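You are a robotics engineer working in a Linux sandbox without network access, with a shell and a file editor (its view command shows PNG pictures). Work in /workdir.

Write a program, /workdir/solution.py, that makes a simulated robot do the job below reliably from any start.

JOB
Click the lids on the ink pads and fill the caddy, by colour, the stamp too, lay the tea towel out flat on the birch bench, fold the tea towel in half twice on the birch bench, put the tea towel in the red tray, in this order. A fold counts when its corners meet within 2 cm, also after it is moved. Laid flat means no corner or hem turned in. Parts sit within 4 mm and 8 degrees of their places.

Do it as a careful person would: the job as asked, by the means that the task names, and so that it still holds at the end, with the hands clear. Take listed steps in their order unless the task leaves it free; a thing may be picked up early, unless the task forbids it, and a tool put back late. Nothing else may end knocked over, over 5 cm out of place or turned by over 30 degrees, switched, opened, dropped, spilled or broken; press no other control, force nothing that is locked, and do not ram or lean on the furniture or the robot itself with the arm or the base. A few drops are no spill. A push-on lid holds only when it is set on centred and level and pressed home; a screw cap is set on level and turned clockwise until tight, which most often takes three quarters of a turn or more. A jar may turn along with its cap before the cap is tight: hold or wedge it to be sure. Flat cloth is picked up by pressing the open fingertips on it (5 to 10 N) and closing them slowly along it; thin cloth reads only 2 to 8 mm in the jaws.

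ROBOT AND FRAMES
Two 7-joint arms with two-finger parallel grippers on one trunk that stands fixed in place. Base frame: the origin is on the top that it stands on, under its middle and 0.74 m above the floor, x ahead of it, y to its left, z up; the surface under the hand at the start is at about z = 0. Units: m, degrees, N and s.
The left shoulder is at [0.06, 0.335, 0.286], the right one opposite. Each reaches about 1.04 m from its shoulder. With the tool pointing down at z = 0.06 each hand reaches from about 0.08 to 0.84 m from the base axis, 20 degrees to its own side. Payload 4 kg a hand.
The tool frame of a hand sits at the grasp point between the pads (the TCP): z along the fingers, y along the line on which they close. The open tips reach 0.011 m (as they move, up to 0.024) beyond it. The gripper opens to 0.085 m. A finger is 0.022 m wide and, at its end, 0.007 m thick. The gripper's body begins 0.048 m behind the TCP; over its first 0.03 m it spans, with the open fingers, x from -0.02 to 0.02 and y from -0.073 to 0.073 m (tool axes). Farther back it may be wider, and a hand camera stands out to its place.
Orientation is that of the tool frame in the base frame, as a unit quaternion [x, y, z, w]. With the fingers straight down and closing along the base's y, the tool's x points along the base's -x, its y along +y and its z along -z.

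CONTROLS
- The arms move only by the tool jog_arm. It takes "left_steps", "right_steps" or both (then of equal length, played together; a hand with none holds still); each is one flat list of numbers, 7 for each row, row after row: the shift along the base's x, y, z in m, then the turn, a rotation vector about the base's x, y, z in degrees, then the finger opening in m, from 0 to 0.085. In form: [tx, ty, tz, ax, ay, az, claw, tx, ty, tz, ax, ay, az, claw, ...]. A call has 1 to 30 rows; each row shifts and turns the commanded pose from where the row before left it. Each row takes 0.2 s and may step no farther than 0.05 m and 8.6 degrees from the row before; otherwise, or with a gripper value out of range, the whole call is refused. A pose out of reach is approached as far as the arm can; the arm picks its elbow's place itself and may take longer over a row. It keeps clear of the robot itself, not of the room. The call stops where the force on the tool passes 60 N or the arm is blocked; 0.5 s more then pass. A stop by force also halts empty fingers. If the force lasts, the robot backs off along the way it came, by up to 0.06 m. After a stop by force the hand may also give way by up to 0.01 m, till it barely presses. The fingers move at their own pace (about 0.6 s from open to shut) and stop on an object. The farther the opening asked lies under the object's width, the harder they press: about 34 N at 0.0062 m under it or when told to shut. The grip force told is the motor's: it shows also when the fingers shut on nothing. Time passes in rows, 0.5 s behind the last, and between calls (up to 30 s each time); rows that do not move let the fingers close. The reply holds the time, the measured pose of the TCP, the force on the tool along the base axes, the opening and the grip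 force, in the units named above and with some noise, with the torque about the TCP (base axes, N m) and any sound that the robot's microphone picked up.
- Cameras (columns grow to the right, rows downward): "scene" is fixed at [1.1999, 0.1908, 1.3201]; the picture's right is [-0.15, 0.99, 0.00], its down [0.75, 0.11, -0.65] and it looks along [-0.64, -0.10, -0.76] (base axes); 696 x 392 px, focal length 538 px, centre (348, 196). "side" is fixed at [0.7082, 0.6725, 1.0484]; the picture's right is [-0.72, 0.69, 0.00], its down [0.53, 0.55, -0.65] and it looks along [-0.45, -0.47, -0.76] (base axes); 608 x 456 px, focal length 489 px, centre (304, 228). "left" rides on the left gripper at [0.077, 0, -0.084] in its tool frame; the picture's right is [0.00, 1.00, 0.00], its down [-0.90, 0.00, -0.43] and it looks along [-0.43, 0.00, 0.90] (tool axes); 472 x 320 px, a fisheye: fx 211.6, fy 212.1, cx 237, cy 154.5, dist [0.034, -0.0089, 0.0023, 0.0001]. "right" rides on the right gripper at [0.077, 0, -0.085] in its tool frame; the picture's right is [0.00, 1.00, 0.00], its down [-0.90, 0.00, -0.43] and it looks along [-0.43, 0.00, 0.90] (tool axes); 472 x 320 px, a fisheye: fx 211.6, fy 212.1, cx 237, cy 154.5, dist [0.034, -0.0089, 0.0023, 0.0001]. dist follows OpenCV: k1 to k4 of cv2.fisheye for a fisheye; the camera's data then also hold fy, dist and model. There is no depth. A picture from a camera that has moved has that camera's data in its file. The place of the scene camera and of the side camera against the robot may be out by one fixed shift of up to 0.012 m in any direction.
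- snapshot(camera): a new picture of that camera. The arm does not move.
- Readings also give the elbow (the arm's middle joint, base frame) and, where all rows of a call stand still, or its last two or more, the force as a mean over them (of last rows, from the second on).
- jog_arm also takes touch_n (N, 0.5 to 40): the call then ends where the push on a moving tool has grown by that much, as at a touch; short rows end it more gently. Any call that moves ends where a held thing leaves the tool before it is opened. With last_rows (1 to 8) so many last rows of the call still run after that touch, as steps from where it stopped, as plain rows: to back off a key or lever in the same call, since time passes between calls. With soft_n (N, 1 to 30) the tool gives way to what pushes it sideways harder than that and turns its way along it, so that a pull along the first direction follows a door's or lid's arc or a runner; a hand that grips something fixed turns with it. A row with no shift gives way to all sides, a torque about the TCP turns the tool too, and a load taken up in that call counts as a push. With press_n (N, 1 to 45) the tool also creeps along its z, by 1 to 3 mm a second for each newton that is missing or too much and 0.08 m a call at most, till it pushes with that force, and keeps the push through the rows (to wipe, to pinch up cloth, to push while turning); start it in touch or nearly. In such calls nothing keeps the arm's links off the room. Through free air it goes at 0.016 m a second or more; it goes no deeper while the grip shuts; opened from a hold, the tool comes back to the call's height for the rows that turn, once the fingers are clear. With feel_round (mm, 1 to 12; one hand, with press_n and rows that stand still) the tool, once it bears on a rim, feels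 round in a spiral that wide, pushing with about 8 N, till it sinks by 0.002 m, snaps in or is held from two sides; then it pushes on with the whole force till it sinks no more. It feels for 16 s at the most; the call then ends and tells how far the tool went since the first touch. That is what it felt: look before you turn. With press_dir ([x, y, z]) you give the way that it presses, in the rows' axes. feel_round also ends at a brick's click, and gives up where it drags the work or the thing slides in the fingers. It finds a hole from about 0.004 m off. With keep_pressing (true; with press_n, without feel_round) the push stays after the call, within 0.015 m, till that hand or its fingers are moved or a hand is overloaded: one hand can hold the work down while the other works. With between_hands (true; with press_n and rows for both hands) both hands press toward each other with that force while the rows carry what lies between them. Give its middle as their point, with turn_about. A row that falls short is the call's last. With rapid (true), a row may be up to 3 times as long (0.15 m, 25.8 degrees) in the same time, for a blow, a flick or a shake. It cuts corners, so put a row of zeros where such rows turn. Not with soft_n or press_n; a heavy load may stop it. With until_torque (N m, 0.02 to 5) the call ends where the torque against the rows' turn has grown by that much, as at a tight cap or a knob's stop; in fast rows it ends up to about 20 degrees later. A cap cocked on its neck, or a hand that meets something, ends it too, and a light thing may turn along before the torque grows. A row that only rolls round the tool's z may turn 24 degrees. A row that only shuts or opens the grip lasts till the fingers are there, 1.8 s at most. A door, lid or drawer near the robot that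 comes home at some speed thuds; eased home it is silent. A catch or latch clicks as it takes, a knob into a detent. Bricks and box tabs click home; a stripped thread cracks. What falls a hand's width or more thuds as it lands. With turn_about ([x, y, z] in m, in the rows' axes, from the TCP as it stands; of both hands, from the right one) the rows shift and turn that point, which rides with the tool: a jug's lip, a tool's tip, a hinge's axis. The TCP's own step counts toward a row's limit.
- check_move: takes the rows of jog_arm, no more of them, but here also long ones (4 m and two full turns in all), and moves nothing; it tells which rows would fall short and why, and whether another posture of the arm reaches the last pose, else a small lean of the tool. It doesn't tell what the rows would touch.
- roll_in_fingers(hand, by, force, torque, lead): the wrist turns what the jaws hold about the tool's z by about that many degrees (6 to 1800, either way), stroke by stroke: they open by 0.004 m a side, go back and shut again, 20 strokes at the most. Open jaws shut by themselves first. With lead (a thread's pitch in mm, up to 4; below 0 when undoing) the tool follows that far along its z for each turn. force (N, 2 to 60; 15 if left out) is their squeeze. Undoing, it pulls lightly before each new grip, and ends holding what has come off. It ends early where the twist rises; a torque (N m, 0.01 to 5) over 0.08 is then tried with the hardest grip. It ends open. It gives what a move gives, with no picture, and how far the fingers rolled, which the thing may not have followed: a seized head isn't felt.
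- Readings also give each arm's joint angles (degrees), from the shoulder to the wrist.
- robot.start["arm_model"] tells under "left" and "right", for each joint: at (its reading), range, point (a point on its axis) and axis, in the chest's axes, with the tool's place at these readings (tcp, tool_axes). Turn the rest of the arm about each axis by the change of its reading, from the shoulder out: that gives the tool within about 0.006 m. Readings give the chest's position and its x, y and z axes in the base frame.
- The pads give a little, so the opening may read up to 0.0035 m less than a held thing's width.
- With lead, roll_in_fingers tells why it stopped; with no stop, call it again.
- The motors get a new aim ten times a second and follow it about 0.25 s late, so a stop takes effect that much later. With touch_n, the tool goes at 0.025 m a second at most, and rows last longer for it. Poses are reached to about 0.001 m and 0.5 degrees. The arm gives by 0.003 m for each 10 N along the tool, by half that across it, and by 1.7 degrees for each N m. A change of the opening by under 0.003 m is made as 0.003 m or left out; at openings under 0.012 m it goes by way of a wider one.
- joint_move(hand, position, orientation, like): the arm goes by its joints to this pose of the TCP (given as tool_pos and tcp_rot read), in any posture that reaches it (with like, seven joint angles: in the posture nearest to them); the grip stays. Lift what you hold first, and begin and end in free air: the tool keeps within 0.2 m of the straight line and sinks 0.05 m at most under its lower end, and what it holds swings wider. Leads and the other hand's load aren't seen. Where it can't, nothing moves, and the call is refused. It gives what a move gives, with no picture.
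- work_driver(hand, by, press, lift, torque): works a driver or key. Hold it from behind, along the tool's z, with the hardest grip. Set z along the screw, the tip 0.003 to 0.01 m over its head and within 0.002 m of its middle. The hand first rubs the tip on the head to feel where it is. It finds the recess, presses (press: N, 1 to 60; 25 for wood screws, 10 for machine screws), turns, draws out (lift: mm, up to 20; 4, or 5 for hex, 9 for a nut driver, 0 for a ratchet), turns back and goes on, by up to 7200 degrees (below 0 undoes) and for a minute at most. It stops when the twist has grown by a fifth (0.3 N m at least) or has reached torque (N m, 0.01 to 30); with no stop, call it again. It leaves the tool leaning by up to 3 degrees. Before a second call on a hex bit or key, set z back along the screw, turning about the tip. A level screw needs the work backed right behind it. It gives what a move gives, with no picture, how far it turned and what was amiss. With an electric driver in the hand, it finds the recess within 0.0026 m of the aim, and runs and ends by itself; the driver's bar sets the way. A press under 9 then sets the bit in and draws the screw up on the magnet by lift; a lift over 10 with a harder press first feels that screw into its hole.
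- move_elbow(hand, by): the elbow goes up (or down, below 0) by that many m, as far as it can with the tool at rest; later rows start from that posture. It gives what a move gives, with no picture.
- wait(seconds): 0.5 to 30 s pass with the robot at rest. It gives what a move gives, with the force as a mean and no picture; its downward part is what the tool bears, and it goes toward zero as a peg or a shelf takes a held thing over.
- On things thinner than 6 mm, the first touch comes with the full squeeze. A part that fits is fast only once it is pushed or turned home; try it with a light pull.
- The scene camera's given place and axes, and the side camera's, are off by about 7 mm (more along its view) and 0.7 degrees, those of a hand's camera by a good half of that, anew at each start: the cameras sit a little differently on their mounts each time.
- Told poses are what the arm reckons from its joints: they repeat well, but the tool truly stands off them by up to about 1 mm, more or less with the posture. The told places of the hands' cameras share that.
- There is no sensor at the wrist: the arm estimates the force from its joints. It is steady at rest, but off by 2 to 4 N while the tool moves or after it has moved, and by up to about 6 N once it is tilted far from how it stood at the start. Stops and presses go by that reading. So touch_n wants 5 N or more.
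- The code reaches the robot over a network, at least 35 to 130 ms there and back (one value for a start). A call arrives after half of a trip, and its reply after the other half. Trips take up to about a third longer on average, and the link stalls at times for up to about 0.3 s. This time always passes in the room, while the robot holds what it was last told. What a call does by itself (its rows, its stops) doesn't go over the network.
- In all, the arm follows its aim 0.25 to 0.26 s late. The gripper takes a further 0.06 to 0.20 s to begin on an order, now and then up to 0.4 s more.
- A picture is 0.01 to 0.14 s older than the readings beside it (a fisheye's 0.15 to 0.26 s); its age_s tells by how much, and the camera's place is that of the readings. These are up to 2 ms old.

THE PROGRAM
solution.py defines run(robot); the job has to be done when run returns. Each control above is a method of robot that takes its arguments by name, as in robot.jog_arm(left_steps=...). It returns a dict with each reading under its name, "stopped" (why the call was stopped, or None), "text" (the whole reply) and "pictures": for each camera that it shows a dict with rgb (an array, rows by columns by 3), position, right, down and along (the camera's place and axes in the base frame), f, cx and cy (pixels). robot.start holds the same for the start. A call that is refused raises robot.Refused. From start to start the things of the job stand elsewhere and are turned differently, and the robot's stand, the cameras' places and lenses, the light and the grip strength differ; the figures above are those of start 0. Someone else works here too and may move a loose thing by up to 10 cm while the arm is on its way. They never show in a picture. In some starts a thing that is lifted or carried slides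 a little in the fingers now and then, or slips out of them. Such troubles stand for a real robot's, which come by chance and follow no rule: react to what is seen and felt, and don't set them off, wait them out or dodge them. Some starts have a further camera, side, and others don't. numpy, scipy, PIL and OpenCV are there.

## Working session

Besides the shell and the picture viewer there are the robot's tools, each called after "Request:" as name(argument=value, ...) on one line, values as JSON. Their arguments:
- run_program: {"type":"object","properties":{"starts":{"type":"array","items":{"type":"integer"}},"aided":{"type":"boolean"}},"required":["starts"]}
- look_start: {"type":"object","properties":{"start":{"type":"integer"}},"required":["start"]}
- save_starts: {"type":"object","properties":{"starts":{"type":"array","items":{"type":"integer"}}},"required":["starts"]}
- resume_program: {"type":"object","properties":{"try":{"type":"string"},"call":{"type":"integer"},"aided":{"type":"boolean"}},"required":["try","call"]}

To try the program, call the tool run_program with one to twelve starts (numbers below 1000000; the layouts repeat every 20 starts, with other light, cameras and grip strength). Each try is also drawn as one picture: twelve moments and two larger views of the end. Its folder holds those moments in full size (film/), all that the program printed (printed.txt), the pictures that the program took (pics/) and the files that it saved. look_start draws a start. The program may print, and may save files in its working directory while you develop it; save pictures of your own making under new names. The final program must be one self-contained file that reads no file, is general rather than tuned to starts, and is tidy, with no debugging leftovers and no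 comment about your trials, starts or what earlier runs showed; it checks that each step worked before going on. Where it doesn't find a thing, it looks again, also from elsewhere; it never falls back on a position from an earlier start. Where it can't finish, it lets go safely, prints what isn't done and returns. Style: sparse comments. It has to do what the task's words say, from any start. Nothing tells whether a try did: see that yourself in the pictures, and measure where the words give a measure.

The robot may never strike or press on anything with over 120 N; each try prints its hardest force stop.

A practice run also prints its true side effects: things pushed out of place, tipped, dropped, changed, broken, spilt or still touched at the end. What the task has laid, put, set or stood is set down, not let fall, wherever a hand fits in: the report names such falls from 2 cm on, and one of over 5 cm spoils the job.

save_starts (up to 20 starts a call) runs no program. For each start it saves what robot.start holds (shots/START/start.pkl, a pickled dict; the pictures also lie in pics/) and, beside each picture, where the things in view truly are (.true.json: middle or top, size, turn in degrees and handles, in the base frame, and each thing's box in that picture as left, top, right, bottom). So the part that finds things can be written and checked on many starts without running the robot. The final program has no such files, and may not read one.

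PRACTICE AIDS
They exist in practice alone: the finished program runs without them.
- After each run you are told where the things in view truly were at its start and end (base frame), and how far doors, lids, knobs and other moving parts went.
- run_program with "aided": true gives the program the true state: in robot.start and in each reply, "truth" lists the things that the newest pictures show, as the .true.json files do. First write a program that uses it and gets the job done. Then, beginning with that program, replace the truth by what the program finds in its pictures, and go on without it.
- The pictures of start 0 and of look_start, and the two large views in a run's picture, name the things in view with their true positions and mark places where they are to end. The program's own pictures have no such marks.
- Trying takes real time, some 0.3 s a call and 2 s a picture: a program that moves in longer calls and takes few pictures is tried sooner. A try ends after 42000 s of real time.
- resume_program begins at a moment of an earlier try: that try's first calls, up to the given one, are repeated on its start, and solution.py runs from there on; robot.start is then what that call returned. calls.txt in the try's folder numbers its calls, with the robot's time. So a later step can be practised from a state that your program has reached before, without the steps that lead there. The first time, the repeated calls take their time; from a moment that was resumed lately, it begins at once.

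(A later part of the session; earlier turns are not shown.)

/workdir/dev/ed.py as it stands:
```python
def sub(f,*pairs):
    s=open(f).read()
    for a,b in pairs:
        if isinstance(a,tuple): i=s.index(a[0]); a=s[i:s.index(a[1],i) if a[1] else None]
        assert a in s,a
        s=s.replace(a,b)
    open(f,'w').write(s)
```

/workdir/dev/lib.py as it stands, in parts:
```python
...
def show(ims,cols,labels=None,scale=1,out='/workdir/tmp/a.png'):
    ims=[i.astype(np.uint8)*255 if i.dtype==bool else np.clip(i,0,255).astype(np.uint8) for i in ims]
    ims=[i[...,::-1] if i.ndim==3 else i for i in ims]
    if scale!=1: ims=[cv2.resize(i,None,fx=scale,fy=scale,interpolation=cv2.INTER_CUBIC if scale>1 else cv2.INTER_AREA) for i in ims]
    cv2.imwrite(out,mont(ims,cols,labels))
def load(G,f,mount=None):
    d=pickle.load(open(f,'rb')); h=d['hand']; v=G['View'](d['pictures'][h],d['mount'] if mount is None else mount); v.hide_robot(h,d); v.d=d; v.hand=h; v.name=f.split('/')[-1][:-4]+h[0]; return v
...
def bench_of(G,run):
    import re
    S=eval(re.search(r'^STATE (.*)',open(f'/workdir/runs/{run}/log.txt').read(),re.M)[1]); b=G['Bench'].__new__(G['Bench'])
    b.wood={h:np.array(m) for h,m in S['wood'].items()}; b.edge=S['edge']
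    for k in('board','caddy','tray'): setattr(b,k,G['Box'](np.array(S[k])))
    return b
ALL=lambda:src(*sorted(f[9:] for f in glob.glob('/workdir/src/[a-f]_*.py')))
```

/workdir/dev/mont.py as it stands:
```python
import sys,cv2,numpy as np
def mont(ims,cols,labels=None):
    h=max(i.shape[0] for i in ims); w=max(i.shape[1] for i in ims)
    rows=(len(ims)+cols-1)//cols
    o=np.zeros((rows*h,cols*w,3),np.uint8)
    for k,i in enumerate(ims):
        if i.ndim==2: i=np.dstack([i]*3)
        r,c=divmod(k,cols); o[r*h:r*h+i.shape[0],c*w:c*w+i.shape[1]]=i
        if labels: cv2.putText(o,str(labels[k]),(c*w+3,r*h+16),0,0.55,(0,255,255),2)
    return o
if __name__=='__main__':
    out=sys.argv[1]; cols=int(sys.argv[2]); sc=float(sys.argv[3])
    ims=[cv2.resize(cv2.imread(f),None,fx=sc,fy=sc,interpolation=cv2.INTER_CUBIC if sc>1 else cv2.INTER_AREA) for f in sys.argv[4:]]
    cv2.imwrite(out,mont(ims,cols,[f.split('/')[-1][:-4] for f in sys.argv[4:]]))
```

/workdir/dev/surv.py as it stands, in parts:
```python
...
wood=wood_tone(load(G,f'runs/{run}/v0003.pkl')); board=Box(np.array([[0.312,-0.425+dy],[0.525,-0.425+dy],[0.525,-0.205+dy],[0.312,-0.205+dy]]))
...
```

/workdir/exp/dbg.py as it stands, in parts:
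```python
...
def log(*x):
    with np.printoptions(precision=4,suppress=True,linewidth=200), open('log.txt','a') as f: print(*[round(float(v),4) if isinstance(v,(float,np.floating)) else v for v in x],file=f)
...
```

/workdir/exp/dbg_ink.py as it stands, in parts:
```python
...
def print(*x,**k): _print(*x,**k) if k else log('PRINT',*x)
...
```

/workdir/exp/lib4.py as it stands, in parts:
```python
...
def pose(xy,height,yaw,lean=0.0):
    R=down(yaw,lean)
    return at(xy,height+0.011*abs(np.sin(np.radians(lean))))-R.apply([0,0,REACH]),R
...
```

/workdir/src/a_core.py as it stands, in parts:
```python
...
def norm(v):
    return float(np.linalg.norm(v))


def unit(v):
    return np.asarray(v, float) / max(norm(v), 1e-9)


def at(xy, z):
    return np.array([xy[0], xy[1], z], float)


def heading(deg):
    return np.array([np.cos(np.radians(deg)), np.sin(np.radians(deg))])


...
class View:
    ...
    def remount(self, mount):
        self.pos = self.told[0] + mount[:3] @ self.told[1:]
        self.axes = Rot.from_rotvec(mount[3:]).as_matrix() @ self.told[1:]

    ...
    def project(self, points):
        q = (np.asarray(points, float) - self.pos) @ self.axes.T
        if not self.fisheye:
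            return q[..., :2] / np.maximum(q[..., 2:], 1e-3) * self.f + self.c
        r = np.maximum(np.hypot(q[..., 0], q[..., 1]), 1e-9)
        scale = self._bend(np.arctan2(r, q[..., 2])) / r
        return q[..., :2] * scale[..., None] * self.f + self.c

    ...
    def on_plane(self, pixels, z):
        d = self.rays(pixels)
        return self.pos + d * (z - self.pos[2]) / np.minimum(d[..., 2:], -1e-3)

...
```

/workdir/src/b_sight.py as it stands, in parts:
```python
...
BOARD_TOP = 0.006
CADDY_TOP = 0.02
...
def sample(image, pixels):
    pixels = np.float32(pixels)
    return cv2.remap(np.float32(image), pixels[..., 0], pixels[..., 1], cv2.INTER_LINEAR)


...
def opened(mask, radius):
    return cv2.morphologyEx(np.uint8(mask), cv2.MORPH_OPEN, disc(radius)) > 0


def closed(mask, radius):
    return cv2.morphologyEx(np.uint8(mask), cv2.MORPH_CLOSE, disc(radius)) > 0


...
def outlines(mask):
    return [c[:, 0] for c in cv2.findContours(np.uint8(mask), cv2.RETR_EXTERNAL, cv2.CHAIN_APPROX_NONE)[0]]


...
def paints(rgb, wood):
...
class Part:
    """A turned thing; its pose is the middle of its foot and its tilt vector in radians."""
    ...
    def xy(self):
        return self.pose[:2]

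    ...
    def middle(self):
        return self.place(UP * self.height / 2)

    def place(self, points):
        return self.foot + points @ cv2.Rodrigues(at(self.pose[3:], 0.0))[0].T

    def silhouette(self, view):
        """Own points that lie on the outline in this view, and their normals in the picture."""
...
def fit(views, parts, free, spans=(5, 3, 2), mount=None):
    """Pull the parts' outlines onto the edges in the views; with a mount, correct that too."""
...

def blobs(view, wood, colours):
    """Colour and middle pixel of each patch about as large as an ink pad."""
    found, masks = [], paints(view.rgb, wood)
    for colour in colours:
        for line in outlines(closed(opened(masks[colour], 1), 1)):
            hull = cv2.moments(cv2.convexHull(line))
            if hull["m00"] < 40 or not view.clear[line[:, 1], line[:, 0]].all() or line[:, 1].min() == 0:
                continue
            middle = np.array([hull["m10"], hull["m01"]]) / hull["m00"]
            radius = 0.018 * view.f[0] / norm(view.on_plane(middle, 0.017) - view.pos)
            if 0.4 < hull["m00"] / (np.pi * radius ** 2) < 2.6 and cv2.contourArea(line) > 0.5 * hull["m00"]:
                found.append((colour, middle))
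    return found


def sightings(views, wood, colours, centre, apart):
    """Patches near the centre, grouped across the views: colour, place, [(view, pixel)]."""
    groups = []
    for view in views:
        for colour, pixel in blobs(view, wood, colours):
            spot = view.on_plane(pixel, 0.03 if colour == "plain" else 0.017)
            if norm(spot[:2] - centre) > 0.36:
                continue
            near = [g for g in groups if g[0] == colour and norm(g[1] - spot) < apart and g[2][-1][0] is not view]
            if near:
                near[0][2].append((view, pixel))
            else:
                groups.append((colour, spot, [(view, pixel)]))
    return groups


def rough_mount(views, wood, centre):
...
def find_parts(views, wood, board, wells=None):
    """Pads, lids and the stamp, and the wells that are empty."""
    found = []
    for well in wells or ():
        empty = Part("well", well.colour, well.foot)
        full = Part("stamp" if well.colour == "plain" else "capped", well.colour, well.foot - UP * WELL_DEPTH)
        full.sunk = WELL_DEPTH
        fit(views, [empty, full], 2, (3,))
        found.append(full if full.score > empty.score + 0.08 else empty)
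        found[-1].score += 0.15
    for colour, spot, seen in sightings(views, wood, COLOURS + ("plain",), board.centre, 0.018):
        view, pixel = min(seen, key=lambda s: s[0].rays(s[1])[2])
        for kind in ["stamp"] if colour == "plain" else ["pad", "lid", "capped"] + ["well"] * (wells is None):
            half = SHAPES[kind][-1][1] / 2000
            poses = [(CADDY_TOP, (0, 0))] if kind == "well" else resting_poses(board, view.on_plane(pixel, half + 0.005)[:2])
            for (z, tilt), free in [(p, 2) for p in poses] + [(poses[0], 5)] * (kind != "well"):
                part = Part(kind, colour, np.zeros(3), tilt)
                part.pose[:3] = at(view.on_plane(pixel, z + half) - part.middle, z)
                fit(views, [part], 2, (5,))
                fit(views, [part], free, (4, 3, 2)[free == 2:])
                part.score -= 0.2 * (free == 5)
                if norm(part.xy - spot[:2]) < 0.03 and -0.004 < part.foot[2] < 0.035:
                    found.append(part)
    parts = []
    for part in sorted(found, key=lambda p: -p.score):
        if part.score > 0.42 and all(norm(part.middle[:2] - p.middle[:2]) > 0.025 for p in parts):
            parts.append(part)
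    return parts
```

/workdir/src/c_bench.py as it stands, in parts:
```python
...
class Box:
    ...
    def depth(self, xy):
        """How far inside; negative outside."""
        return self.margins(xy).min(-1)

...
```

View /workdir/tmp/a.png

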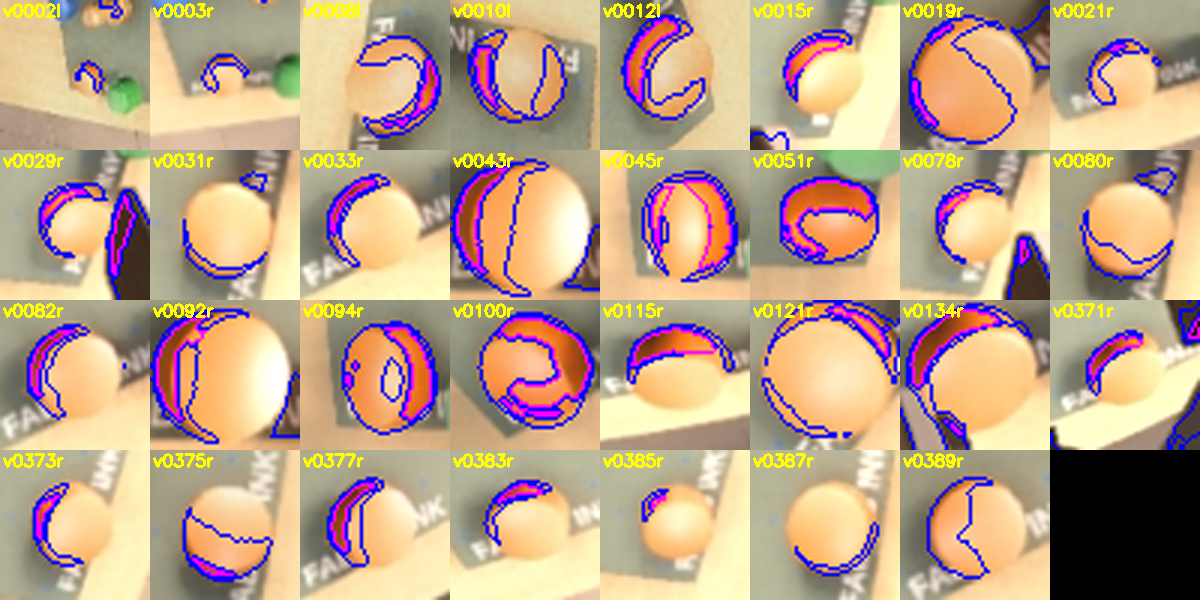

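```bash
cd /workdir && cat dev/surv.py; cat > dev/surv2.py <<'E'
# surv2.py RUNGLOB...: evaluate find_parts on the saved surveys against the truth
import sys,time; sys.path.insert(0,'dev')
from lib import *
G=ALL(); Part=G['Part']
tot=miss=false=0; T=0
for pat in sys.argv[1:]:
  for d in sorted(glob.glob(f'runs/{pat}')):
    run=d[5:]
    try: b=bench_of(G,run)
    except Exception as e: continue
    fs=sorted(glob.glob(d+'/v*.pkl')); zs=[]
    for f in fs:
        p=pickle.load(open(f,'rb')); zs.append(round(p['pictures'][p['hand']]['position'][2],2))
    import re
    W=eval(re.search(r'^wells (.*)',open(d+'/log.txt').read(),re.M)[1]); full={c[0]:c for c in G['COLOURS']+('plain',)}
    wells=[Part('well',full[c],[x/1000,y/1000,0.02]) for c,(x,y),s in W]
    ks=[k for k in range(len(fs)-3) if zs[k:k+4]==[0.27,0.28,0.28,0.26]]
    out=[]
    for k in ks[:3]+ks[3:][-1:]:
        V=[load(G,f) for f in fs[k:k+4]]; t0=time.time()
        P=[p for p in G['find_parts'](V,b.wood[V[0].hand],b.board,wells) if p.kind!='well']; T+=time.time()-t0
        tr={tuple(np.round(t['centre'][:2],3)):t for v in V for t in v.d.get('truth',[]) if t['name'] in('round ink pad','ink pad lid','star stamp')}
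        m=[(t['name'][-3:],c) for c,t in tr.items() if not any(np.linalg.norm(p.middle[:2]-c)<0.006 for p in P)]
        f=[(p.colour[0],p.kind,p.xy.round(2).tolist(),round(p.score,2)) for p in P if not any(np.linalg.norm(p.middle[:2]-c)<0.006 for c in tr)]
        tot+=1; miss+=len(m); false+=len(f)
        if m or f: out.append(f'{V[0].name} miss {[(n,float(c[0]),float(c[1])) for n,c in m]} false {f}')
    print(run,len(ks),' | '.join(out),flush=True)
print(tot,'surveys',miss,'missed',false,'false',T/tot)
E
time python3 dev/surv2.py '053_*'
```

```text
import sys,time,re; sys.path.insert(0,'dev')
from lib import *
G=src('src/a_core.py','src/b_sight.py','src/c_bench.py'); globals().update(G)
run=sys.argv[1]; L=open(f'runs/{run}/log.txt').read(); dy=float(re.search(r'board \[ *\S+ +(\S+?) *\]',L)[1])+0.315; dy=round(dy/0.05)*0.05
wood=wood_tone(load(G,f'runs/{run}/v0003.pkl')); board=Box(np.array([[0.312,-0.425+dy],[0.525,-0.425+dy],[0.525,-0.205+dy],[0.312,-0.205+dy]]))
col={c[0]:c for c in COLOURS+('plain',)}
wells=[Part('well',col[c],at(np.array(xy)/1000,0.02)) for c,xy,_ in eval(re.search(r'wells (.*)',L)[1])]
f0=G['fit']
def f(v,p,free,*a):
    r=f0(v,p,free,*a)
    if len(p)==2: print('%s %.2f/%.2f'%(p[0].colour[0],p[0].score,p[1].score),end=' ')
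    return r
G['fit']=f
for n in [int(x) for x in sys.argv[2:]] or [int(x) for x in re.findall(r'SURVEY (\d+)',L)][:7]:
    V=[load(G,f) for f in sorted(glob.glob(f'runs/{run}/v*.pkl')) if int(f[-8:-4])<=n and int(f[-8:-4])>n-8][-3:]; t=time.time()
    P=find_parts(V,wood,board,wells); print('\n',n,'%.1fs'%(time.time()-t),' '.join('%s.%s%s:%.2f'%(p.colour[0],p.kind,'*'*int(norm(p.tilt)>0)+'_'*(p.sunk>0),p.score) for p in P))
show([v.rgb for v in V],3)
053_start20 6 v0390r miss [('amp', 0.231, -0.315)] false []
053_start24 4 v0218r miss [('amp', 0.231, -0.365)] false []
053_start25 16 v0027r miss [('lid', 0.504, -0.378)] false []
053_start27 4 v0213r miss [('amp', 0.232, -0.316)] false []
053_start30 5 v0582r miss [('amp', 0.232, -0.315)] false []
053_start31 5 
053_start33 5 
053_start36 7 v0268r miss [('lid', 0.285, -0.349), ('lid', 0.232, -0.25), ('amp', 0.231, -0.316)] false []
053_start38 6 v0072r miss [] false [('o', 'lid', [0.23, -0.58], 0.48)] | v0417r miss [('amp', 0.233, -0.316)] false []
053_start39 5 v0691r miss [('amp', 0.232, -0.316)] false [('o', 'capped', [0.19, -0.54], 0.42)]
40 surveys 10 missed 2 false 1.1982701063156127
real	0m53.484s
user	0m51.869s
sys	0m1.093s
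```

```bash
cd /workdir && cat dev/ed.py && python3 - <<'E'
import sys; sys.path.insert(0,'dev')
from ed import sub
sub('src/b_sight.py',('''    found, masks = [], paints(view.rgb, wood)
    for colour in colours:
        for line in outlines(closed(opened(masks[colour], 1), 1)):
            hull = cv2.moments(cv2.convexHull(line))
            if hull["m00"] < 40 or not view.clear[line[:, 1], line[:, 0]].all() or line[:, 1].min() == 0:
                continue
            middle = np.array([hull["m10"], hull["m01"]]) / hull["m00"]
            radius = 0.018 * view.f[0] / norm(view.on_plane(middle, 0.017) - view.pos)
            if 0.4 < hull["m00"] / (np.pi * radius ** 2) < 2.6 and cv2.contourArea(line) > 0.5 * hull["m00"]:
                found.append((colour, middle))
''','''    found, masks = [], paints(view.rgb, wood)
    for colour in colours:
        for line in outlines(closed(opened(masks[colour], 1), 1)):
            hull = cv2.moments(cv2.convexHull(line))
            if hull["m00"] < 40 or not view.clear[line[:, 1], line[:, 0]].all() or line[:, 1].min() == 0:
                continue
            middle = np.array([hull["m10"], hull["m01"]]) / hull["m00"]
            spot = view.on_plane(middle, 0.017)
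            radius = 0.018 * view.f[0] / norm(spot - view.pos)
            if sample(masks["yellow"], middle + 2 * radius * heading(np.arange(0, 360, 10)).T[None]).mean() > 0.3:
                continue
            if 0.4 < hull["m00"] / (np.pi * radius ** 2) < 2.6 and cv2.contourArea(line) > 0.5 * hull["m00"]:
                found.append((colour, middle))
            elif sides and colour == "orange" and 0.5 < cv2.minEnclosingCircle(line)[1] / radius < 1.3:
                found.append((colour, view.project(spot + at(unit((spot - view.pos)[:2]) * 0.014, 0.003))))
'''),('def blobs(view, wood, colours):\n    """Colour and middle pixel of each patch about as large as an ink pad."""',
'def blobs(view, wood, colours, sides):\n    """Colour and middle pixel of each patch as large as an ink pad; in glare, orange shows only on the side."""'),
('def sightings(views, wood, colours, centre, apart):','def sightings(views, wood, colours, centre, apart, sides=False):'),
('blobs(view, wood, colours):','blobs(view, wood, colours, sides):'),
('board.centre, 0.018):','board.centre, 0.018, True):'),
('''            "tray": ''','''            "yellow": (b > 0.2) & ~orange & (a > -0.42),
            "tray": '''))
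E
time python3 dev/surv2.py '053_*' | sed "s/('amp', 0.23[0-9], -0.3[0-9]*)//g"; ls runs | grep -E '^04[6-9]|^05' | tr '\n' ' '
```

```text
def sub(f,*pairs):
    s=open(f).read()
    for a,b in pairs:
        if isinstance(a,tuple): i=s.index(a[0]); a=s[i:s.index(a[1],i) if a[1] else None]
        assert a in s,a
        s=s.replace(a,b)
    open(f,'w').write(s)
053_start20 6 v0390r miss [] false []
053_start24 4 v0218r miss [] false []
053_start25 16 
053_start27 4 v0213r miss [] false []
053_start30 5 v0582r miss [] false []
053_start31 5 
053_start33 5 
053_start36 7 v0268r miss [('lid', 0.285, -0.349), ('lid', 0.232, -0.25), ] false []
053_start38 6 v0417r miss [] false []
053_start39 5 v0691r miss [] false []
40 surveys 9 missed 0 false 1.2447550892829895
046_start11 047_start0 047_start1 047_start10 047_start15 047_start4 047_start7 048_start10 049_start22 049_start23 049_start26 049_start28 049_start29 049_start32 049_start35 050_start1 051_start1 052_start1 053_start20 053_start24 053_start25 053_start27 053_start30 053_start31 053_start33 053_start36 053_start38 053_start39 
real	0m54.471s
user	0m53.758s
sys	0m0.736s
```

```bash
cd /workdir && time python3 dev/surv2.py '04[4-9]_*' | sed "s/('amp', 0.23[0-9], -0.3[0-9]*)//g"; grep -E "^(SURVEY|INSPECT|PRINT|wells| check)" runs/053_start36/log.txt | cut -c1-200
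```

```text
wells [('g', [231.9, -380.7], 0.69), ('r', [284.9, -347.0], 0.76), ('o', [229.8, -249.1], 0.77), ('b', [284.0, -280.9], 0.8), ('p', [230.8, -314.8], 0.74)]
INSPECT green lid [('pad', 0.44)]
INSPECT green lid [('lid', 0.43)]
SURVEY 47 95.9 o.lid*:0.66 r.lid:0.66 b.pad:0.62 b.lid:0.52 r.pad:0.52 o.pad:0.47 p.stamp:0.46 g.pad:0.44 g.lid:0.43 
 check orange lid 0.79 [('lid', [2.8, -0.8], [-0.002, 0.026], 13)]
INSPECT green lid [('lid', 0.42)]
INSPECT green lid []
SURVEY 78 157.2 r.lid:0.60 o.pad:0.54 b.lid:0.54 b.pad:0.53 r.pad:0.52 p.stamp:0.52 o.lid:0.51 g.lid:0.42 
 check red lid 0.76 [('lid', [0.7, -0.2], [0.006, 0.022], 0)]
 check red pad 0.92 [('pad', [0.2, -0.3], [0.006, 0.035], 0)]
 check blue lid 0.90 [('lid', [0.6, 0.5], [0.006, 0.022], 0)]
 check blue pad 0.86 [('pad', [0.3, 0.1], [0.006, 0.035], 0)]
 check orange lid 0.63 [('lid', [1.0, -0.5], [0.006, 0.022], 0)]
 check orange pad 0.85 [('pad', [0.5, 0.1], [0.006, 0.035], 0)]
SURVEY 135 237.2 g.lid:0.62 r.capped:0.59 b.capped:0.55 g.pad:0.54 o.capped:0.54 p.stamp:0.50 
 check green lid 0.69 [('lid', [0.6, 0.1], [0.006, 0.022], 0)]
 check green pad 0.62 [('pad', [0.1, 0.0], [0.006, 0.035], 0)]
INSPECT orange pad []
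SURVEY 166 284.1 g.capped:0.64 b.capped:0.60 p.stamp:0.50 r.capped:0.50 
 check green capped 0.83 [('pad', [0.2, -0.3], [0.006, 0.035], 0), ('lid', [0.2, -0.3], [0.026, 0.042], 0)]
 check green well 0.96 []
 check red capped 0.72 [('pad', [0.9, -0.0], [0.006, 0.035], 0), ('lid', [0.9, -0.0], [0.026, 0.042], 0)]
 check red well 0.94 []
 check blue capped 0.95 [('pad', [0.5, -0.1], [0.006, 0.035], 0), ('lid', [0.5, -0.1], [0.026, 0.042], 0)]
 check blue well 0.97 []
 check plain stamp 0.89 [('amp', [0.3, -0.1], [0.006, 0.056], 0)]
 check plain well 0.94 []
SURVEY 229 387.3 o.capped:0.58 prbg
 check orange capped 0.40 [('pad', [1.1, -0.2], [0.006, 0.035], 0), ('lid', [1.1, -0.2], [0.026, 0.042], 0)]
 check orange well 0.94 []
PRINT Trying again: the orange well is not where it was.
SURVEY 253 421.7 o.capped:0.52 prbg
 check orange capped 0.53 [('pad', [0.5, -0.1], [0.006, 0.035], 0), ('lid', [0.5, -0.1], [0.026, 0.042], 0)]
 check orange well 0.93 []
SURVEY 274 451.8  probg
PRINT Starting on the tea towel again: the corners of the tea towel do not meet.
PRINT Starting on the tea towel again: the corners of the tea towel do not meet.
PRINT Trying again: the tea towel is not in sight.
PRINT Trying again: the tea towel is not in sight.
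PRINT Starting on the tea towel again: the tea towel is not in the fingers.
PRINT Not done: the tea towel is not folded in the tray (debug time limit).Traceback (most recent call last):
  File "/workdir/dev/surv2.py", line 15, in <module>
    W=eval(re.search(r'^wells (.*)',open(d+'/log.txt').read(),re.M)[1]); full={c[0]:c for c in G['COLOURS']+('plain',)}
           ~~~~~~~~~~~~~~~~~~~~~~~~~~~~~~~~~~~~~~~~~~~~~~~~~~~~~~~~^^^
TypeError: 'NoneType' object is not subscriptable

real	0m0.594s
user	0m0.690s
sys	0m0.072s
```

```bash
cd /workdir && cat > tmp/t2.py <<'E'
import sys; sys.path.insert(0,'dev')
from lib import *
G=ALL(); run=sys.argv[1]; b=bench_of(G,run); n=int(sys.argv[2])
fs=[f for f in sorted(glob.glob(f'runs/{run}/v*.pkl')) if int(f[-8:-4])>=n][:4]
V=[load(G,f) for f in fs]
P=G['find_parts'](V,b.wood[V[0].hand],b.board)
import copy
for p in P:
    s=[]
    for v in V:
        q=copy.deepcopy(p); G['fit']([v],[q],2,(3,2)); s.append((round(q.score,2),np.round((q.xy-p.xy)*1000,1).tolist()))
    print(p.colour,p.kind,p.pose.round(4),round(p.score,2),s)
print(V[0].d['mount'],[v.d['pictures'][v.hand].get('age_s') for v in V])
ims=[]
for v in V:
    im=cv2.resize(v.rgb,None,fx=2,fy=2,interpolation=cv2.INTER_CUBIC)
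    for p in P:
        for u in v.project(p.place(p.silhouette(v)[0])): cv2.circle(im,tuple(np.int32(u*2+1).tolist()),0,(255,0,255))
    ims.append(im[:520,170:790])
show(ims,2)
E
python3 tmp/t2.py 053_start36 26; grep -h ^mount runs/053_*/log.txt | cut -c1-140
```

```text
orange lid [ 0.5283 -0.4131  0.005   0.      0.2793] 0.74 [(0.0, [0.0, 0.0]), (0.0, [0.0, 0.0]), (0.78, [1.1, 2.3]), (0.88, [-0.2, -0.2])]
red lid [ 0.482  -0.2425  0.006   0.      0.    ] 0.63 [(0.0, [0.0, 0.0]), (0.0, [0.0, 0.0]), (0.81, [1.2, 1.4]), (0.93, [-0.4, -0.8])]
blue well [ 0.4443 -0.3964  0.02    0.      0.    ] 0.61 [(0.0, [0.0, 0.0]), (0.46, [-0.7, 2.9]), (0.52, [-0.2, 1.3]), (0.86, [-0.0, -0.5])]
red well [ 0.2856 -0.3475  0.02    0.      0.    ] 0.6 [(0.94, [0.2, 0.4]), (0.93, [-0.3, 0.1]), (0.95, [0.4, -2.2]), (0.98, [0.5, -4.1])]
blue well [ 0.2845 -0.2812  0.02    0.      0.    ] 0.59 [(0.96, [0.2, 0.3]), (0.98, [-0.3, -0.0]), (0.92, [0.6, -2.5]), (0.94, [1.3, -5.0])]
green well [ 0.2325 -0.3809  0.02    0.      0.    ] 0.58 [(0.98, [0.4, 0.7]), (0.97, [-0.4, -0.2]), (0.94, [0.2, -2.9]), (0.92, [1.0, -4.4])]
orange well [ 0.2301 -0.2494  0.02    0.      0.    ] 0.56 [(0.92, [0.2, 0.3]), (0.92, [-0.4, -0.1]), (0.96, [0.4, -2.7]), (0.96, [1.1, -5.1])]
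blue pad [ 0.4166 -0.243   0.006   0.      0.    ] 0.55 [(0.75, [1.4, 3.5]), (0.0, [0.0, 0.0]), (0.95, [0.3, 0.5]), (0.86, [-0.7, -1.4])]
green pad [ 0.4835 -0.3135  0.006   0.      0.    ] 0.55 [(0.0, [0.0, 0.0]), (0.93, [2.0, 2.7]), (0.75, [0.7, 0.5]), (0.91, [-0.6, -1.1])]
green lid [ 0.352  -0.3137  0.006   0.      0.    ] 0.54 [(0.84, [0.1, 0.5]), (0.85, [-0.5, 0.4]), (0.92, [0.3, -2.1]), (0.88, [-0.9, -3.4])]
red pad [ 0.353  -0.3857  0.006   0.      0.    ] 0.53 [(0.91, [0.3, 1.3]), (0.91, [0.1, 1.4]), (0.89, [0.5, -1.3]), (0.85, [-0.8, -3.0])]
orange pad [ 0.3508 -0.2414  0.006   0.      0.    ] 0.53 [(0.8, [0.6, 0.7]), (0.89, [-0.1, 0.5]), (0.61, [-0.0, -2.1]), (0.87, [-0.8, -4.4])]
plain stamp [ 0.4182 -0.3131  0.006   0.      0.    ] 0.46 [(0.67, [1.4, 0.6]), (0.78, [-0.4, 1.4]), (0.93, [0.1, -1.2]), (0.78, [-1.1, -2.4])]
[ 0.0005  0.0025  0.0063  0.0061 -0.0016  0.0171] [0.221, 0.206, 0.195, 0.193]
mount {'left': [0.0001, 0.0022, 0.0022, -0.004, -0.0013, -0.0044], 'right': [-0.0009, -0.0024, 0.0042, -0.0023, -0.0041, 0.0107]} board [ 0.
mount {'left': [0.0003, 0.0023, -0.0042, 0.0041, 0.0012, -0.0114], 'right': [-0.0024, -0.002, 0.0035, 0.005, -0.0064, 0.0034]} board [ 0.418
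mount {'left': [-0.0012, 0.0006, -0.0036, 0.0008, 0.0036, -0.0048], 'right': [0.0013, -0.0008, 0.0045, 0.0021, -0.0014, 0.0032]} board [ 0.4
mount {'left': [-0.0014, 0.0004, -0.0003, 0.0024, 0.0036, -0.0047], 'right': [0.0001, -0.0036, 0.0007, -0.0014, -0.0007, -0.0046]} board [ 0
mount {'left': [0.0038, -0.0005, 0.0069, -0.0022, -0.0016, 0.0012], 'right': [-0.0027, 0.0008, -0.0058, 0.0011, -0.001, -0.0023]} board [ 0.
mount {'left': [-0.0019, 0.0053, -0.0089, 0.0057, 0.0001, -0.0043], 'right': [0.0011, 0.0037, -0.0029, 0.0032, -0.0094, -0.0009]} board [ 0.
mount {'left': [0.0006, -0.0073, -0.0047, 0.0024, 0.0014, -0.0093], 'right': [0.0016, -0.0058, -0.0019, -0.0064, 0.0035, -0.0011]} board [ 0
mount {'left': [-0.0041, 0.0026, 0.0091, -0.0045, -0.0033, 0.0041], 'right': [0.0005, 0.0025, 0.0063, 0.0061, -0.0016, 0.0171]} board [ 0.41
mount {'left': [-0.0049, 0.0009, -0.0024, -0.003, 0.004, 0.0012], 'right': [0.0056, -0.0022, 0.0007, 0.0017, 0.0009, 0.008]} board [ 0.419 -
mount {'left': [-0.0015, 0.0014, -0.0015, -0.0008, 0.0032, 0.0115], 'right': [-0.0029, -0.0023, 0.0022, 0.0042, 0.0026, 0.0031]} board [ 0.4
```

View /workdir/tmp/a.png

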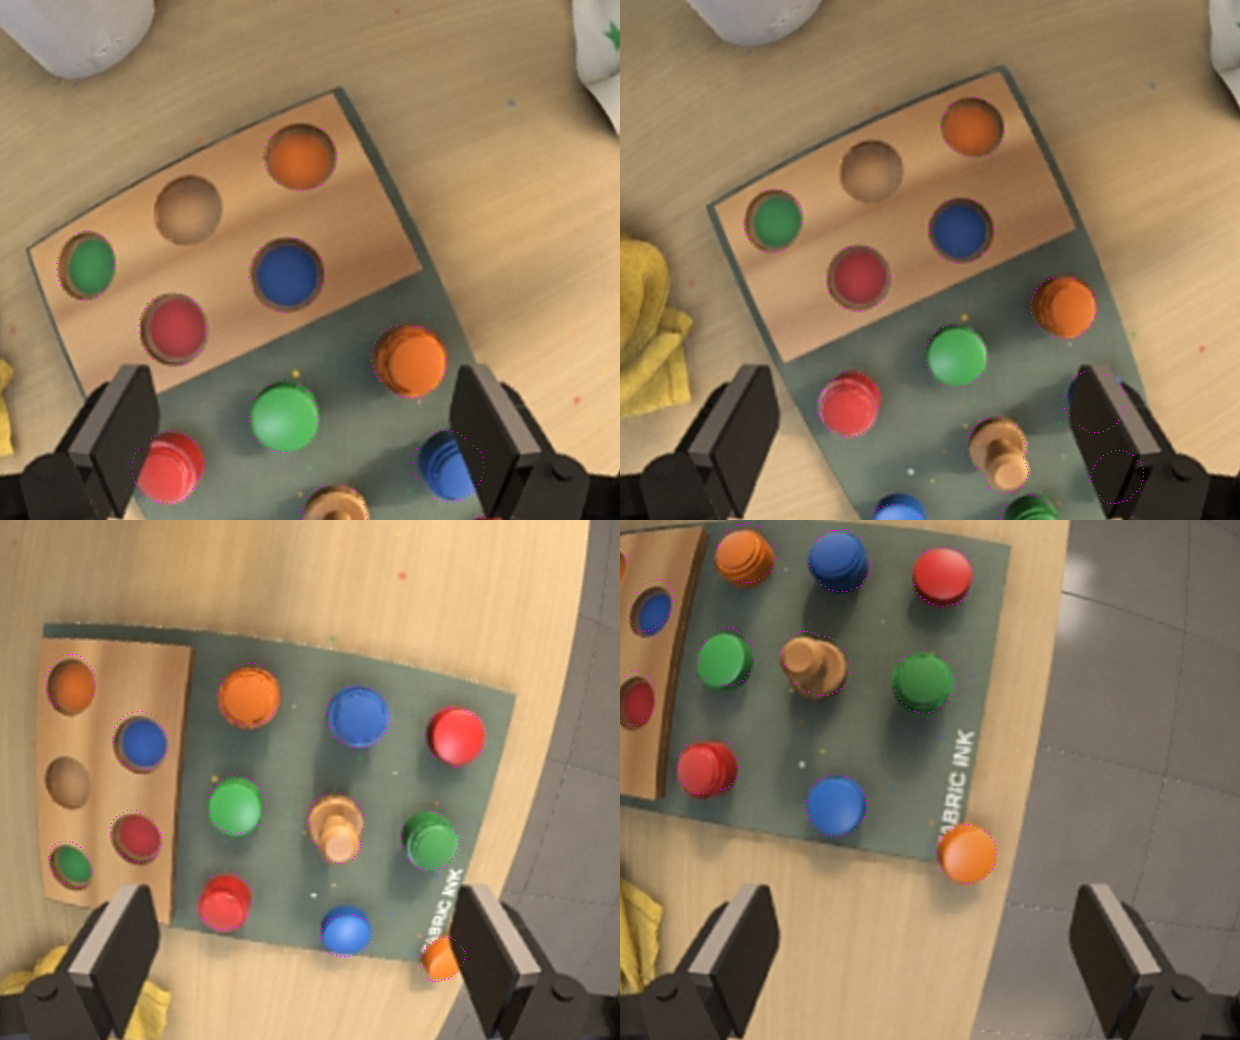

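```bash
cd /workdir && cat > tmp/t3.py <<'E'
import sys; sys.path.insert(0,'dev')
from lib import *
G=ALL(); globals().update({k:v for k,v in G.items() if k[0]!='_'})
for d in sorted(glob.glob('runs/'+sys.argv[1])):
    run=d[5:]; b=bench_of(G,run)
    V=[load(G,f) for f in sorted(glob.glob(f'runs/{run}/v*.pkl'))[:20]]
    zs=[round(v.told[0][2],2) for v in V]
    k=[k for k in range(16) if zs[k:k+4]==[0.24,0.25,0.21,0.34]][0]; j=[k for k in range(17) if zs[k:k+4]==[0.27,0.28,0.28,0.26]][0]
    print(run,'used',V[j].d['mount'])
    for name,vs in (('cal',V[k:k+4]),('sur',V[j:j+4])):
        wood=b.wood[vs[0].hand]; m=rough_mount(vs,wood,b.board.centre); o=[m]
        for it in range(2):
            found=find_parts(vs,wood,b.board)
            level=[p for p in found if p.kind!='well' and b.board.depth(p.xy)>0.007]+[p for p in found if p.kind=='well' and b.board.depth(p.xy)<0]
            for p in level: p.pose[2:]=CADDY_TOP if p.kind=='well' else BOARD_TOP,0,0
            m=fit(vs,level,2,(3,2),m); o+=[m,len(level),round(float(np.mean([p.score for p in level])),2)]
        print('  ',name,*[np.round(x*1000,1) if isinstance(x,np.ndarray) else x for x in o])
E
python3 tmp/t3.py '053_*'
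```

```text
053_start20 used [-0.0009 -0.0024  0.0042 -0.0023 -0.0041  0.0107]
   cal [-0.2 -0.8 -1.9 -1.  -0.  -0.2] [-0.9 -2.4  4.2 -2.3 -4.1 10.7] 11 0.84 [-0.9 -2.4  4.2 -2.2 -4.1 10.8] 11 0.84
   sur [-0.1 -1.8  3.5 -2.5 -0.1 -1.8] [ 0.4 -0.8  4.2 -8.9  3.   0.8] 11 0.87 [ 0.8 -1.   4.4 -8.5  4.3  1.4] 11 0.88
053_start24 used [-0.0024 -0.002   0.0035  0.005  -0.0064  0.0034]
   cal [-2.  -0.6  0.6  3.  -3.8 -4.3] [-2.4 -2.   3.5  5.1 -6.5  3.3] 13 0.82 [-2.4 -2.   3.5  5.  -6.4  3.4] 12 0.86
   sur [-1.5 -0.3  2.8 -1.2 -2.   2.4] [-0.5 -0.5  3.1 -1.9  2.3  4.8] 12 0.87 [-0.2 -0.6  3.2 -1.7  3.4  5.2] 12 0.87
053_start25 used [ 0.0013 -0.0008  0.0045  0.0021 -0.0014  0.0032]
   cal [ 0.8 -1.1  4.   3.4 -2.1 -1.3] [ 1.5 -1.   4.8  2.4 -0.9  4. ] 11 0.81 [ 1.7 -1.3  5.2  3.2 -0.6  5.4] 10 0.83
   sur [ 2.7  0.   2.   0.2  0.8 -0.8] [ 2.9 -0.5  4.3 -1.5  3.9  3.7] 10 0.82 [ 3.3 -0.5  4.4 -1.8  5.1  4.6] 11 0.82
053_start27 used [ 0.0001 -0.0036  0.0007 -0.0014 -0.0007 -0.0046]
   cal [ 0.3 -3.  -0.3 -1.8 -0.  -5.6] [ 0.1 -3.6  0.7 -1.4 -0.7 -4.6] 11 0.85 [ 0.1 -3.6  0.7 -1.4 -0.7 -4.5] 11 0.85
   sur [ 0.6 -3.2 -1.3 -1.1  0.4 -7.1] [ 1.1 -2.5  0.5 -7.4  2.6 -4.3] 12 0.85 [ 1.1 -2.5  0.5 -7.4  2.6 -4.3] 12 0.85
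053_start30 used [-0.0027  0.0008 -0.0058  0.0011 -0.001  -0.0023]
   cal [-2.5 -0.6 -4.1  4.2 -0.9 -1.7] [-2.7  0.8 -5.8  1.1 -1.  -2.3] 10 0.85 [-2.7  0.8 -5.8  1.1 -1.  -2.4] 10 0.85
   sur [-1.5  1.4 -7.5  0.5  1.9 -2.2] [-0.8  1.4 -5.7 -2.1  5.7  0.3] 10 0.83 [-0.3  0.9 -5.5 -1.1  7.7  1.3] 10 0.83
053_start31 used [ 0.0011  0.0037 -0.0029  0.0032 -0.0094 -0.0009]
   cal [ 1.4  3.4 -2.3  3.8 -7.8 -2.1] [ 1.   3.7 -2.8  3.2 -9.6 -1. ] 11 0.8 [ 1.   3.7 -2.8  3.3 -9.7 -1. ] 11 0.8
   sur [ 2.8  4.4 -3.8  2.  -3.2 -0.2] [ 1.9  4.5 -2.4 -0.  -5.9  0.5] 11 0.8 [ 1.8  4.5 -2.4 -0.  -5.9  0.5] 11 0.8
053_start33 used [ 0.0016 -0.0058 -0.0019 -0.0064  0.0035 -0.0011]
   cal [ 1.5 -6.8 -1.7 -2.4  3.4 -6. ] [ 1.6 -5.8 -1.9 -6.4  3.5 -1.1] 10 0.81 [ 1.6 -5.8 -1.9 -6.5  3.5 -1. ] 10 0.81
   sur [ 1.3 -6.2 -3.  -3.4  1.9 -1.2] [ 3.2 -5.2 -2.  -9.6  8.9  2. ] 11 0.8 [ 3.2 -5.2 -2.  -9.8  9.   1.9] 10 0.83
053_start36 used [ 0.0005  0.0025  0.0063  0.0061 -0.0016  0.0171]
   cal [0.2 4.3 0.8 5.2 0.4 2.5] [ 0.5  2.5  6.3  6.1 -1.6 17.1] 12 0.8 [ 1.   1.9  7.2  7.5 -0.3 19.4] 12 0.84
   sur [ 0.9  4.7  3.3 -0.5  1.1 -3.2] [ 1.7  4.2  5.8 -1.5  5.5 -0.7] 12 0.84 [ 2.   4.1  5.9 -1.1  6.4 -0.5] 12 0.85
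053_start38 used [ 0.0056 -0.0022  0.0007  0.0017  0.0009  0.008 ]
   cal [ 5.4 -1.3 -2.3  1.4  1.8 -0.6] [ 5.6 -2.2  0.7  1.7  0.9  8. ] 11 0.84 [ 5.6 -2.2  0.7  1.7  1.   8.1] 11 0.84
   sur [ 5.4 -0.9 -1.1 -2.9  0.9 -0.3] [ 6.4 -1.2  0.5 -3.9  5.5  3.1] 12 0.8 [ 6.4 -1.2  0.5 -3.9  5.6  3.1] 12 0.8
053_start39 used [-0.0029 -0.0023  0.0022  0.0042  0.0026  0.0031]
   cal [-3.3 -3.   3.   4.7  2.7 -2.1] [-2.9 -2.3  1.9  4.7  2.7  2.6] 11 0.83 [-3.1 -2.3  1.5  4.9  2.4  0.7] 11 0.85
   sur [-2.8 -0.7  0.2  0.9  1.6 -3.9] [-2.5 -1.4  1.7  0.3  4.4 -0.1] 11 0.83 [-2.5 -1.4  1.7  0.3  4.5 -0. ] 11 0.83
```

```bash
cd /workdir && cat > tmp/t4.py <<'E'
import sys; sys.path.insert(0,'dev')
from lib import *
G=ALL(); globals().update({k:v for k,v in G.items() if k[0]!='_'})
for s in sys.argv[1:]:
    run='053_start'+s; b=bench_of(G,run)
    V=[load(G,f) for f in sorted(glob.glob(f'runs/{run}/v*.pkl'))[:20]]
    zs=[round(v.told[0][2],2) for v in V]
    k=[k for k in range(16) if zs[k:k+4]==[0.24,0.25,0.21,0.34]][0]; j=[k for k in range(17) if zs[k:k+4]==[0.27,0.28,0.28,0.26]][0]
    wood=b.wood['right']; vs=V[j-2:j+4]; m=V[j].d['mount']
    for it in range(3):
        found=find_parts(vs,wood,b.board)
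        level=[p for p in found if p.kind!='well' and b.board.depth(p.xy)>0.007]+[p for p in found if p.kind=='well' and b.board.depth(p.xy)<0]
        for p in level: p.pose[2:]=CADDY_TOP if p.kind=='well' else BOARD_TOP,0,0
        m=fit(vs,level,2,(3,2),m)
    print(run,m*1000); calls=open(f'runs/{run}/calls.txt').read().split('\n')
    import copy
    for v in V[k:j+4]:
        v.remount(m); Q=copy.deepcopy(level); fit([v],Q,2,(5,3,2))
        g=[(complex(*p.xy),complex(*q.xy)) for p,q in zip(level,Q) if q.score>0.7]; A,B=np.array(g).T
        r=np.vdot(A-A.mean(),B-B.mean())/np.vdot(A-A.mean(),A-A.mean()); n=int(v.name[1:5])
        print(v.name,len(g),'shift',np.round((B-A).mean()*1000,1),'rot %.1f scale %.1f'%(np.angle(r)*1000,(abs(r)-1)*1000),v.d['pictures']['right']['age_s'],v.d['right_joint angles'],[c[:26] for c in calls if c.split() and c.split()[0].strip(':.')==str(n-1)])
E
python3 tmp/t4.py 36 20 24; head -5 runs/053_start36/calls.txt | cut -c1-200
```

```text
053_start36 [ 1.9428  4.238   6.1395 -2.2077  6.4458 -1.2206]
v0017r 11 shift (0.3-1.4j) rot -1.0 scale -2.3 0.22 [-0.9, 13.2, -13.8, 123.2, 11.3, 45.6, 69.2] ['16 35.8 s jog_arm']
v0019r 11 shift (0.1-0.7j) rot 0.6 scale -6.3 0.197 [8.0, 19.2, 5.3, 110.8, -3.2, 55.1, -10.7] ['18 39.7 s jog_arm']
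v0021r 9 shift (0.3+0.8j) rot 4.4 scale 3.2 0.198 [-33.7, 46.9, -33.0, 88.1, 12.1, 67.4, 134.9] ['20 44.9 s jog_arm']
v0023r 11 shift (-1.1-0.1j) rot 0.2 scale -0.8 0.219 [-35.5, 24.0, -45.4, 97.4, 12.7, 74.3, 147.2] ['22 47.0 s jog_arm']
v0025r 9 shift (0.3+0.3j) rot 2.1 scale 1.4 0.193 [-41.7, 35.4, -39.9, 111.1, 13.9, 65.6, 149.0] ['24 51.5 s jog_arm']
v0027r 8 shift (-0+0j) rot -0.8 scale 0.2 0.221 [-32.1, 35.2, -42.2, 113.3, 10.4, 61.6, 139.1] ['26 53.0 s jog_arm']
v0029r 10 shift (-0.2+0j) rot 1.3 scale -0.1 0.206 [-39.1, 27.6, -44.4, 113.9, 10.1, 63.9, 144.6] ['28 55.3 s jog_arm']
v0031r 11 shift (-0.1-0.2j) rot 0.8 scale -1.9 0.195 [-23.8, 16.0, -32.4, 115.3, 4.4, 51.5, 89.5] ['30 58.0 s jog_arm']
v0033r 12 shift (0.1+0.2j) rot 2.0 scale -1.8 0.193 [-37.2, 34.3, -29.8, 91.7, 2.5, 63.3, 109.6] ['32 60.1 s jog_arm']
v0035r 6 shift (0.1-0.4j) rot -1.7 scale 1.5 0.202 [-42.9, 28.0, -39.1, 103.5, 20.6, 55.9, 145.6] ['34 62.9 s jog_arm']
053_start20 [ 0.2799 -0.9527  4.2923 -9.4413  2.3873 -0.0998]
v0016r 10 shift (0.4-0.9j) rot -3.2 scale -0.1 0.189 [9.8, 12.4, -0.3, 123.5, 6.5, 45.4, 75.2] ['15 32.3 s jog_arm']
v0018r 10 shift (0.6-0.3j) rot 1.7 scale -7.5 0.196 [17.1, 19.6, 17.6, 111.3, -7.9, 55.4, -5.5] ['17 36.1 s jog_arm']
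v0020r 7 shift (-0+0.3j) rot 0.2 scale -0.8 0.189 [-27.0, 43.7, -20.1, 88.5, 2.7, 66.4, 143.7] ['19 41.1 s jog_arm']
v0022r 11 shift (-0.8-0.6j) rot -2.7 scale 0.9 0.189 [-25.3, 21.0, -29.8, 97.2, 6.7, 74.0, 154.2] ['21 43.1 s jog_arm']
v0024r 9 shift (0.3+0.2j) rot 1.6 scale 0.9 0.207 [-31.6, 31.1, -24.3, 111.8, 5.7, 63.8, 159.0] ['23 47.0 s jog_arm']
v0026r 8 shift (0.2+0.1j) rot -0.5 scale 2.3 0.212 [-22.5, 30.9, -27.6, 113.8, 2.2, 60.5, 149.0] ['25 48.4 s jog_arm']
v0028r 9 shift (-0.2-0.3j) rot -1.8 scale 3.3 0.221 [-28.0, 23.5, -28.0, 114.2, 2.8, 63.0, 153.5] ['27 50.5 s jog_arm']
v0030r 11 shift (0.1-0.2j) rot -0.9 scale -0.8 0.209 [-12.7, 14.2, -18.4, 115.7, -0.8, 51.2, 95.4] ['29 53.1 s jog_arm']
v0032r 11 shift 0.2j rot 2.3 scale -1.4 0.189 [-29.0, 32.0, -16.5, 91.8, -5.5, 63.6, 117.4] ['31 55.2 s jog_arm']
v0034r 4 shift (-0-0.3j) rot -2.2 scale 1.1 0.2 [-32.5, 24.5, -23.6, 104.0, 11.8, 53.9, 153.8] ['33 57.8 s jog_arm']
053_start24 [-0.7845 -0.1403  3.2777 -4.0247  1.091   2.1758]
v0016r 10 shift (0.6+0.1j) rot -2.6 scale -2.2 0.209 [28.3, 12.6, 32.2, 125.3, -2.3, 43.8, 94.8] ['15 34.0 s jog_arm']
v0019r 11 shift (1.3+0.1j) rot 0.2 scale -9.3 0.211 [12.1, 19.6, 21.4, 111.4, -9.0, 55.6, 3.9] ['18 39.8 s move_elbow']
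v0021r 8 shift (-0.1+0.1j) rot 1.2 scale 2.6 0.234 [-30.5, 44.7, -18.0, 85.7, 3.2, 68.6, 149.2] ['20 44.9 s jog_arm']
v0023r 11 shift (-1.1-0.8j) rot -1.2 scale 1.2 0.231 [-30.6, 21.0, -27.5, 96.4, 7.0, 74.4, 161.4] ['22 46.9 s jog_arm']
v0025r 8 shift (-0.1+0.1j) rot 2.2 scale 0.7 0.217 [-37.0, 32.7, -23.4, 108.7, 8.5, 66.3, 164.4] ['24 51.4 s jog_arm']
v0027r 10 shift (0.9+0.3j) rot -7.0 scale 2.8 0.21 [-27.6, 31.0, -25.3, 112.6, 4.2, 62.5, 154.9] ['26 52.9 s jog_arm']
v0029r 10 shift (-0.4-0.4j) rot 1.1 scale -0.2 0.234 [-33.7, 23.8, -25.6, 112.9, 4.7, 64.7, 160.7] ['28 55.3 s jog_arm']
v0031r 10 shift (-0.1-0.1j) rot -1.1 scale -1.7 0.21 [-19.7, 14.2, -16.8, 115.5, -1.3, 52.1, 104.1] ['30 57.9 s jog_arm']
v0033r 12 shift (0.3+0.1j) rot 1.9 scale -1.5 0.227 [-32.9, 33.8, -14.8, 88.1, -4.9, 66.8, 122.3] ['32 60.0 s jog_arm']
v0035r 5 shift -0.1j rot -1.3 scale 3.5 0.236 [-37.5, 26.3, -22.5, 101.1, 11.9, 55.0, 160.3] ['34 62.7 s jog_arm']
1 1.9 s jog_arm
2 7.8 s joint_move
3 7.9 s snapshot
4 8.0 s snapshot
5 11.6 s jog_arm
```

```bash
cd /workdir && sed -i "s/for name,vs in (('cal',V\[k:k+4\]),('sur',V\[j:j+4\])):/for name,vs in (('six',[V[k+1],V[k+3]]+V[j:j+4]),('all',V[k:j+4])):/; s/for it in range(2)/for it in range(1)/" tmp/t3.py && python3 tmp/t3.py '053_*'
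```

```text
053_start20 used [-0.0009 -0.0024  0.0042 -0.0023 -0.0041  0.0107]
   six [-0.3 -1.8  2.8 -3.3 -0.2 -1.2] [ 0.1 -1.9  3.7 -4.3  1.6  0.1] 11 0.86
   all [-0.8 -2.   2.8 -2.4 -2.1 -1.6] [-0.8 -1.6  4.  -6.2 -0.9 -0.3] 11 0.82
053_start24 used [-0.0024 -0.002   0.0035  0.005  -0.0064  0.0034]
   six [-1.5 -0.9  2.5  1.3 -2.9  1.3] [-0.7 -1.6  2.7  3.5  0.1  2.8] 12 0.84
   all [-2.  -1.1  2.6  2.4 -4.4 -1. ] [-1.7 -0.8  3.2  0.2 -2.6  1. ] 12 0.8
053_start25 used [ 0.0013 -0.0008  0.0045  0.0021 -0.0014  0.0032]
   six [1.9 0.1 3.5 0.5 0.6 0.6] [ 1.6 -0.3  4.3  0.5 -0.2  2.6] 10 0.81
   all [ 0.7 -1.4  4.3  4.3 -3.9  1.3] [ 1.6 -0.6  4.5  0.9 -0.2  3. ] 10 0.8
053_start27 used [ 0.0001 -0.0036  0.0007 -0.0014 -0.0007 -0.0046]
   six [ 0.4 -3.2 -1.1 -0.8  0.2 -6.4] [ 0.4 -3.5  0.4 -2.4  0.5 -4.8] 12 0.84
   all [ 0.1 -3.3 -0.2 -1.7 -0.8 -5.7] [ 0.5 -3.   0.5 -3.8  0.9 -4.4] 11 0.84
053_start30 used [-0.0027  0.0008 -0.0058  0.0011 -0.001  -0.0023]
   six [-2.   0.6 -7.7  3.5  0.8 -1.7] [-1.4  0.3 -6.3  2.5  3.3 -0.3] 10 0.83
   all [-2.5  0.7 -6.6  2.1 -0.4 -2.7] [-1.8  1.4 -5.7 -1.3  2.5 -1.5] 10 0.82
053_start31 used [ 0.0011  0.0037 -0.0029  0.0032 -0.0094 -0.0009]
   six [ 1.4  4.5 -4.   2.4 -8.1 -1.9] [ 1.6  3.7 -3.1  3.3 -7.8 -0.5] 11 0.8
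   all [ 0.9  4.1 -3.9  3.1 -9.6 -2.8] [ 1.3  4.7 -3.2  0.3 -8.2 -1.7] 10 0.81
053_start33 used [ 0.0016 -0.0058 -0.0019 -0.0064  0.0035 -0.0011]
   six [ 1.6 -6.5 -3.4 -2.8  2.7 -1.1] [ 2.8 -6.1 -2.5 -5.5  7.2  1.5] 11 0.79
   all [ 1.7 -5.6 -3.4 -4.9  3.2 -1.6] [  2.2  -4.8  -2.2 -10.    5.6   0.8] 10 0.81
053_start36 used [ 0.0005  0.0025  0.0063  0.0061 -0.0016  0.0171]
   six [ 0.6  3.4  3.8  4.2  2.1 -1.4] [ 1.3  2.9  5.7  4.   5.2 -0.3] 12 0.85
   all [-0.2  3.2  3.9  4.8 -0.7 -1.4] [ 0.3  3.3  6.   1.9  2.3 -0.1] 12 0.8
053_start38 used [ 0.0056 -0.0022  0.0007  0.0017  0.0009  0.008 ]
   six [ 5.3 -0.9 -0.3 -2.4  1.3  0.7] [ 6.2 -2.1  0.3  1.   4.5  1.8] 11 0.83
   all [ 5.  -1.5 -0.1 -0.6  0.4 -0.1] [ 5.6 -1.5  0.6 -1.2  2.8  1.1] 11 0.82
053_start39 used [-0.0029 -0.0023  0.0022  0.0042  0.0026  0.0031]
   six [-3.  -2.   0.7  4.8  3.  -1.9] [-2.9 -2.3  1.3  4.6  3.3 -0.6] 11 0.83
   all [-3.3 -2.6  1.7  5.6  1.7 -2. ] [-3.  -1.9  1.6  2.9  3.3 -1. ] 11 0.83
```

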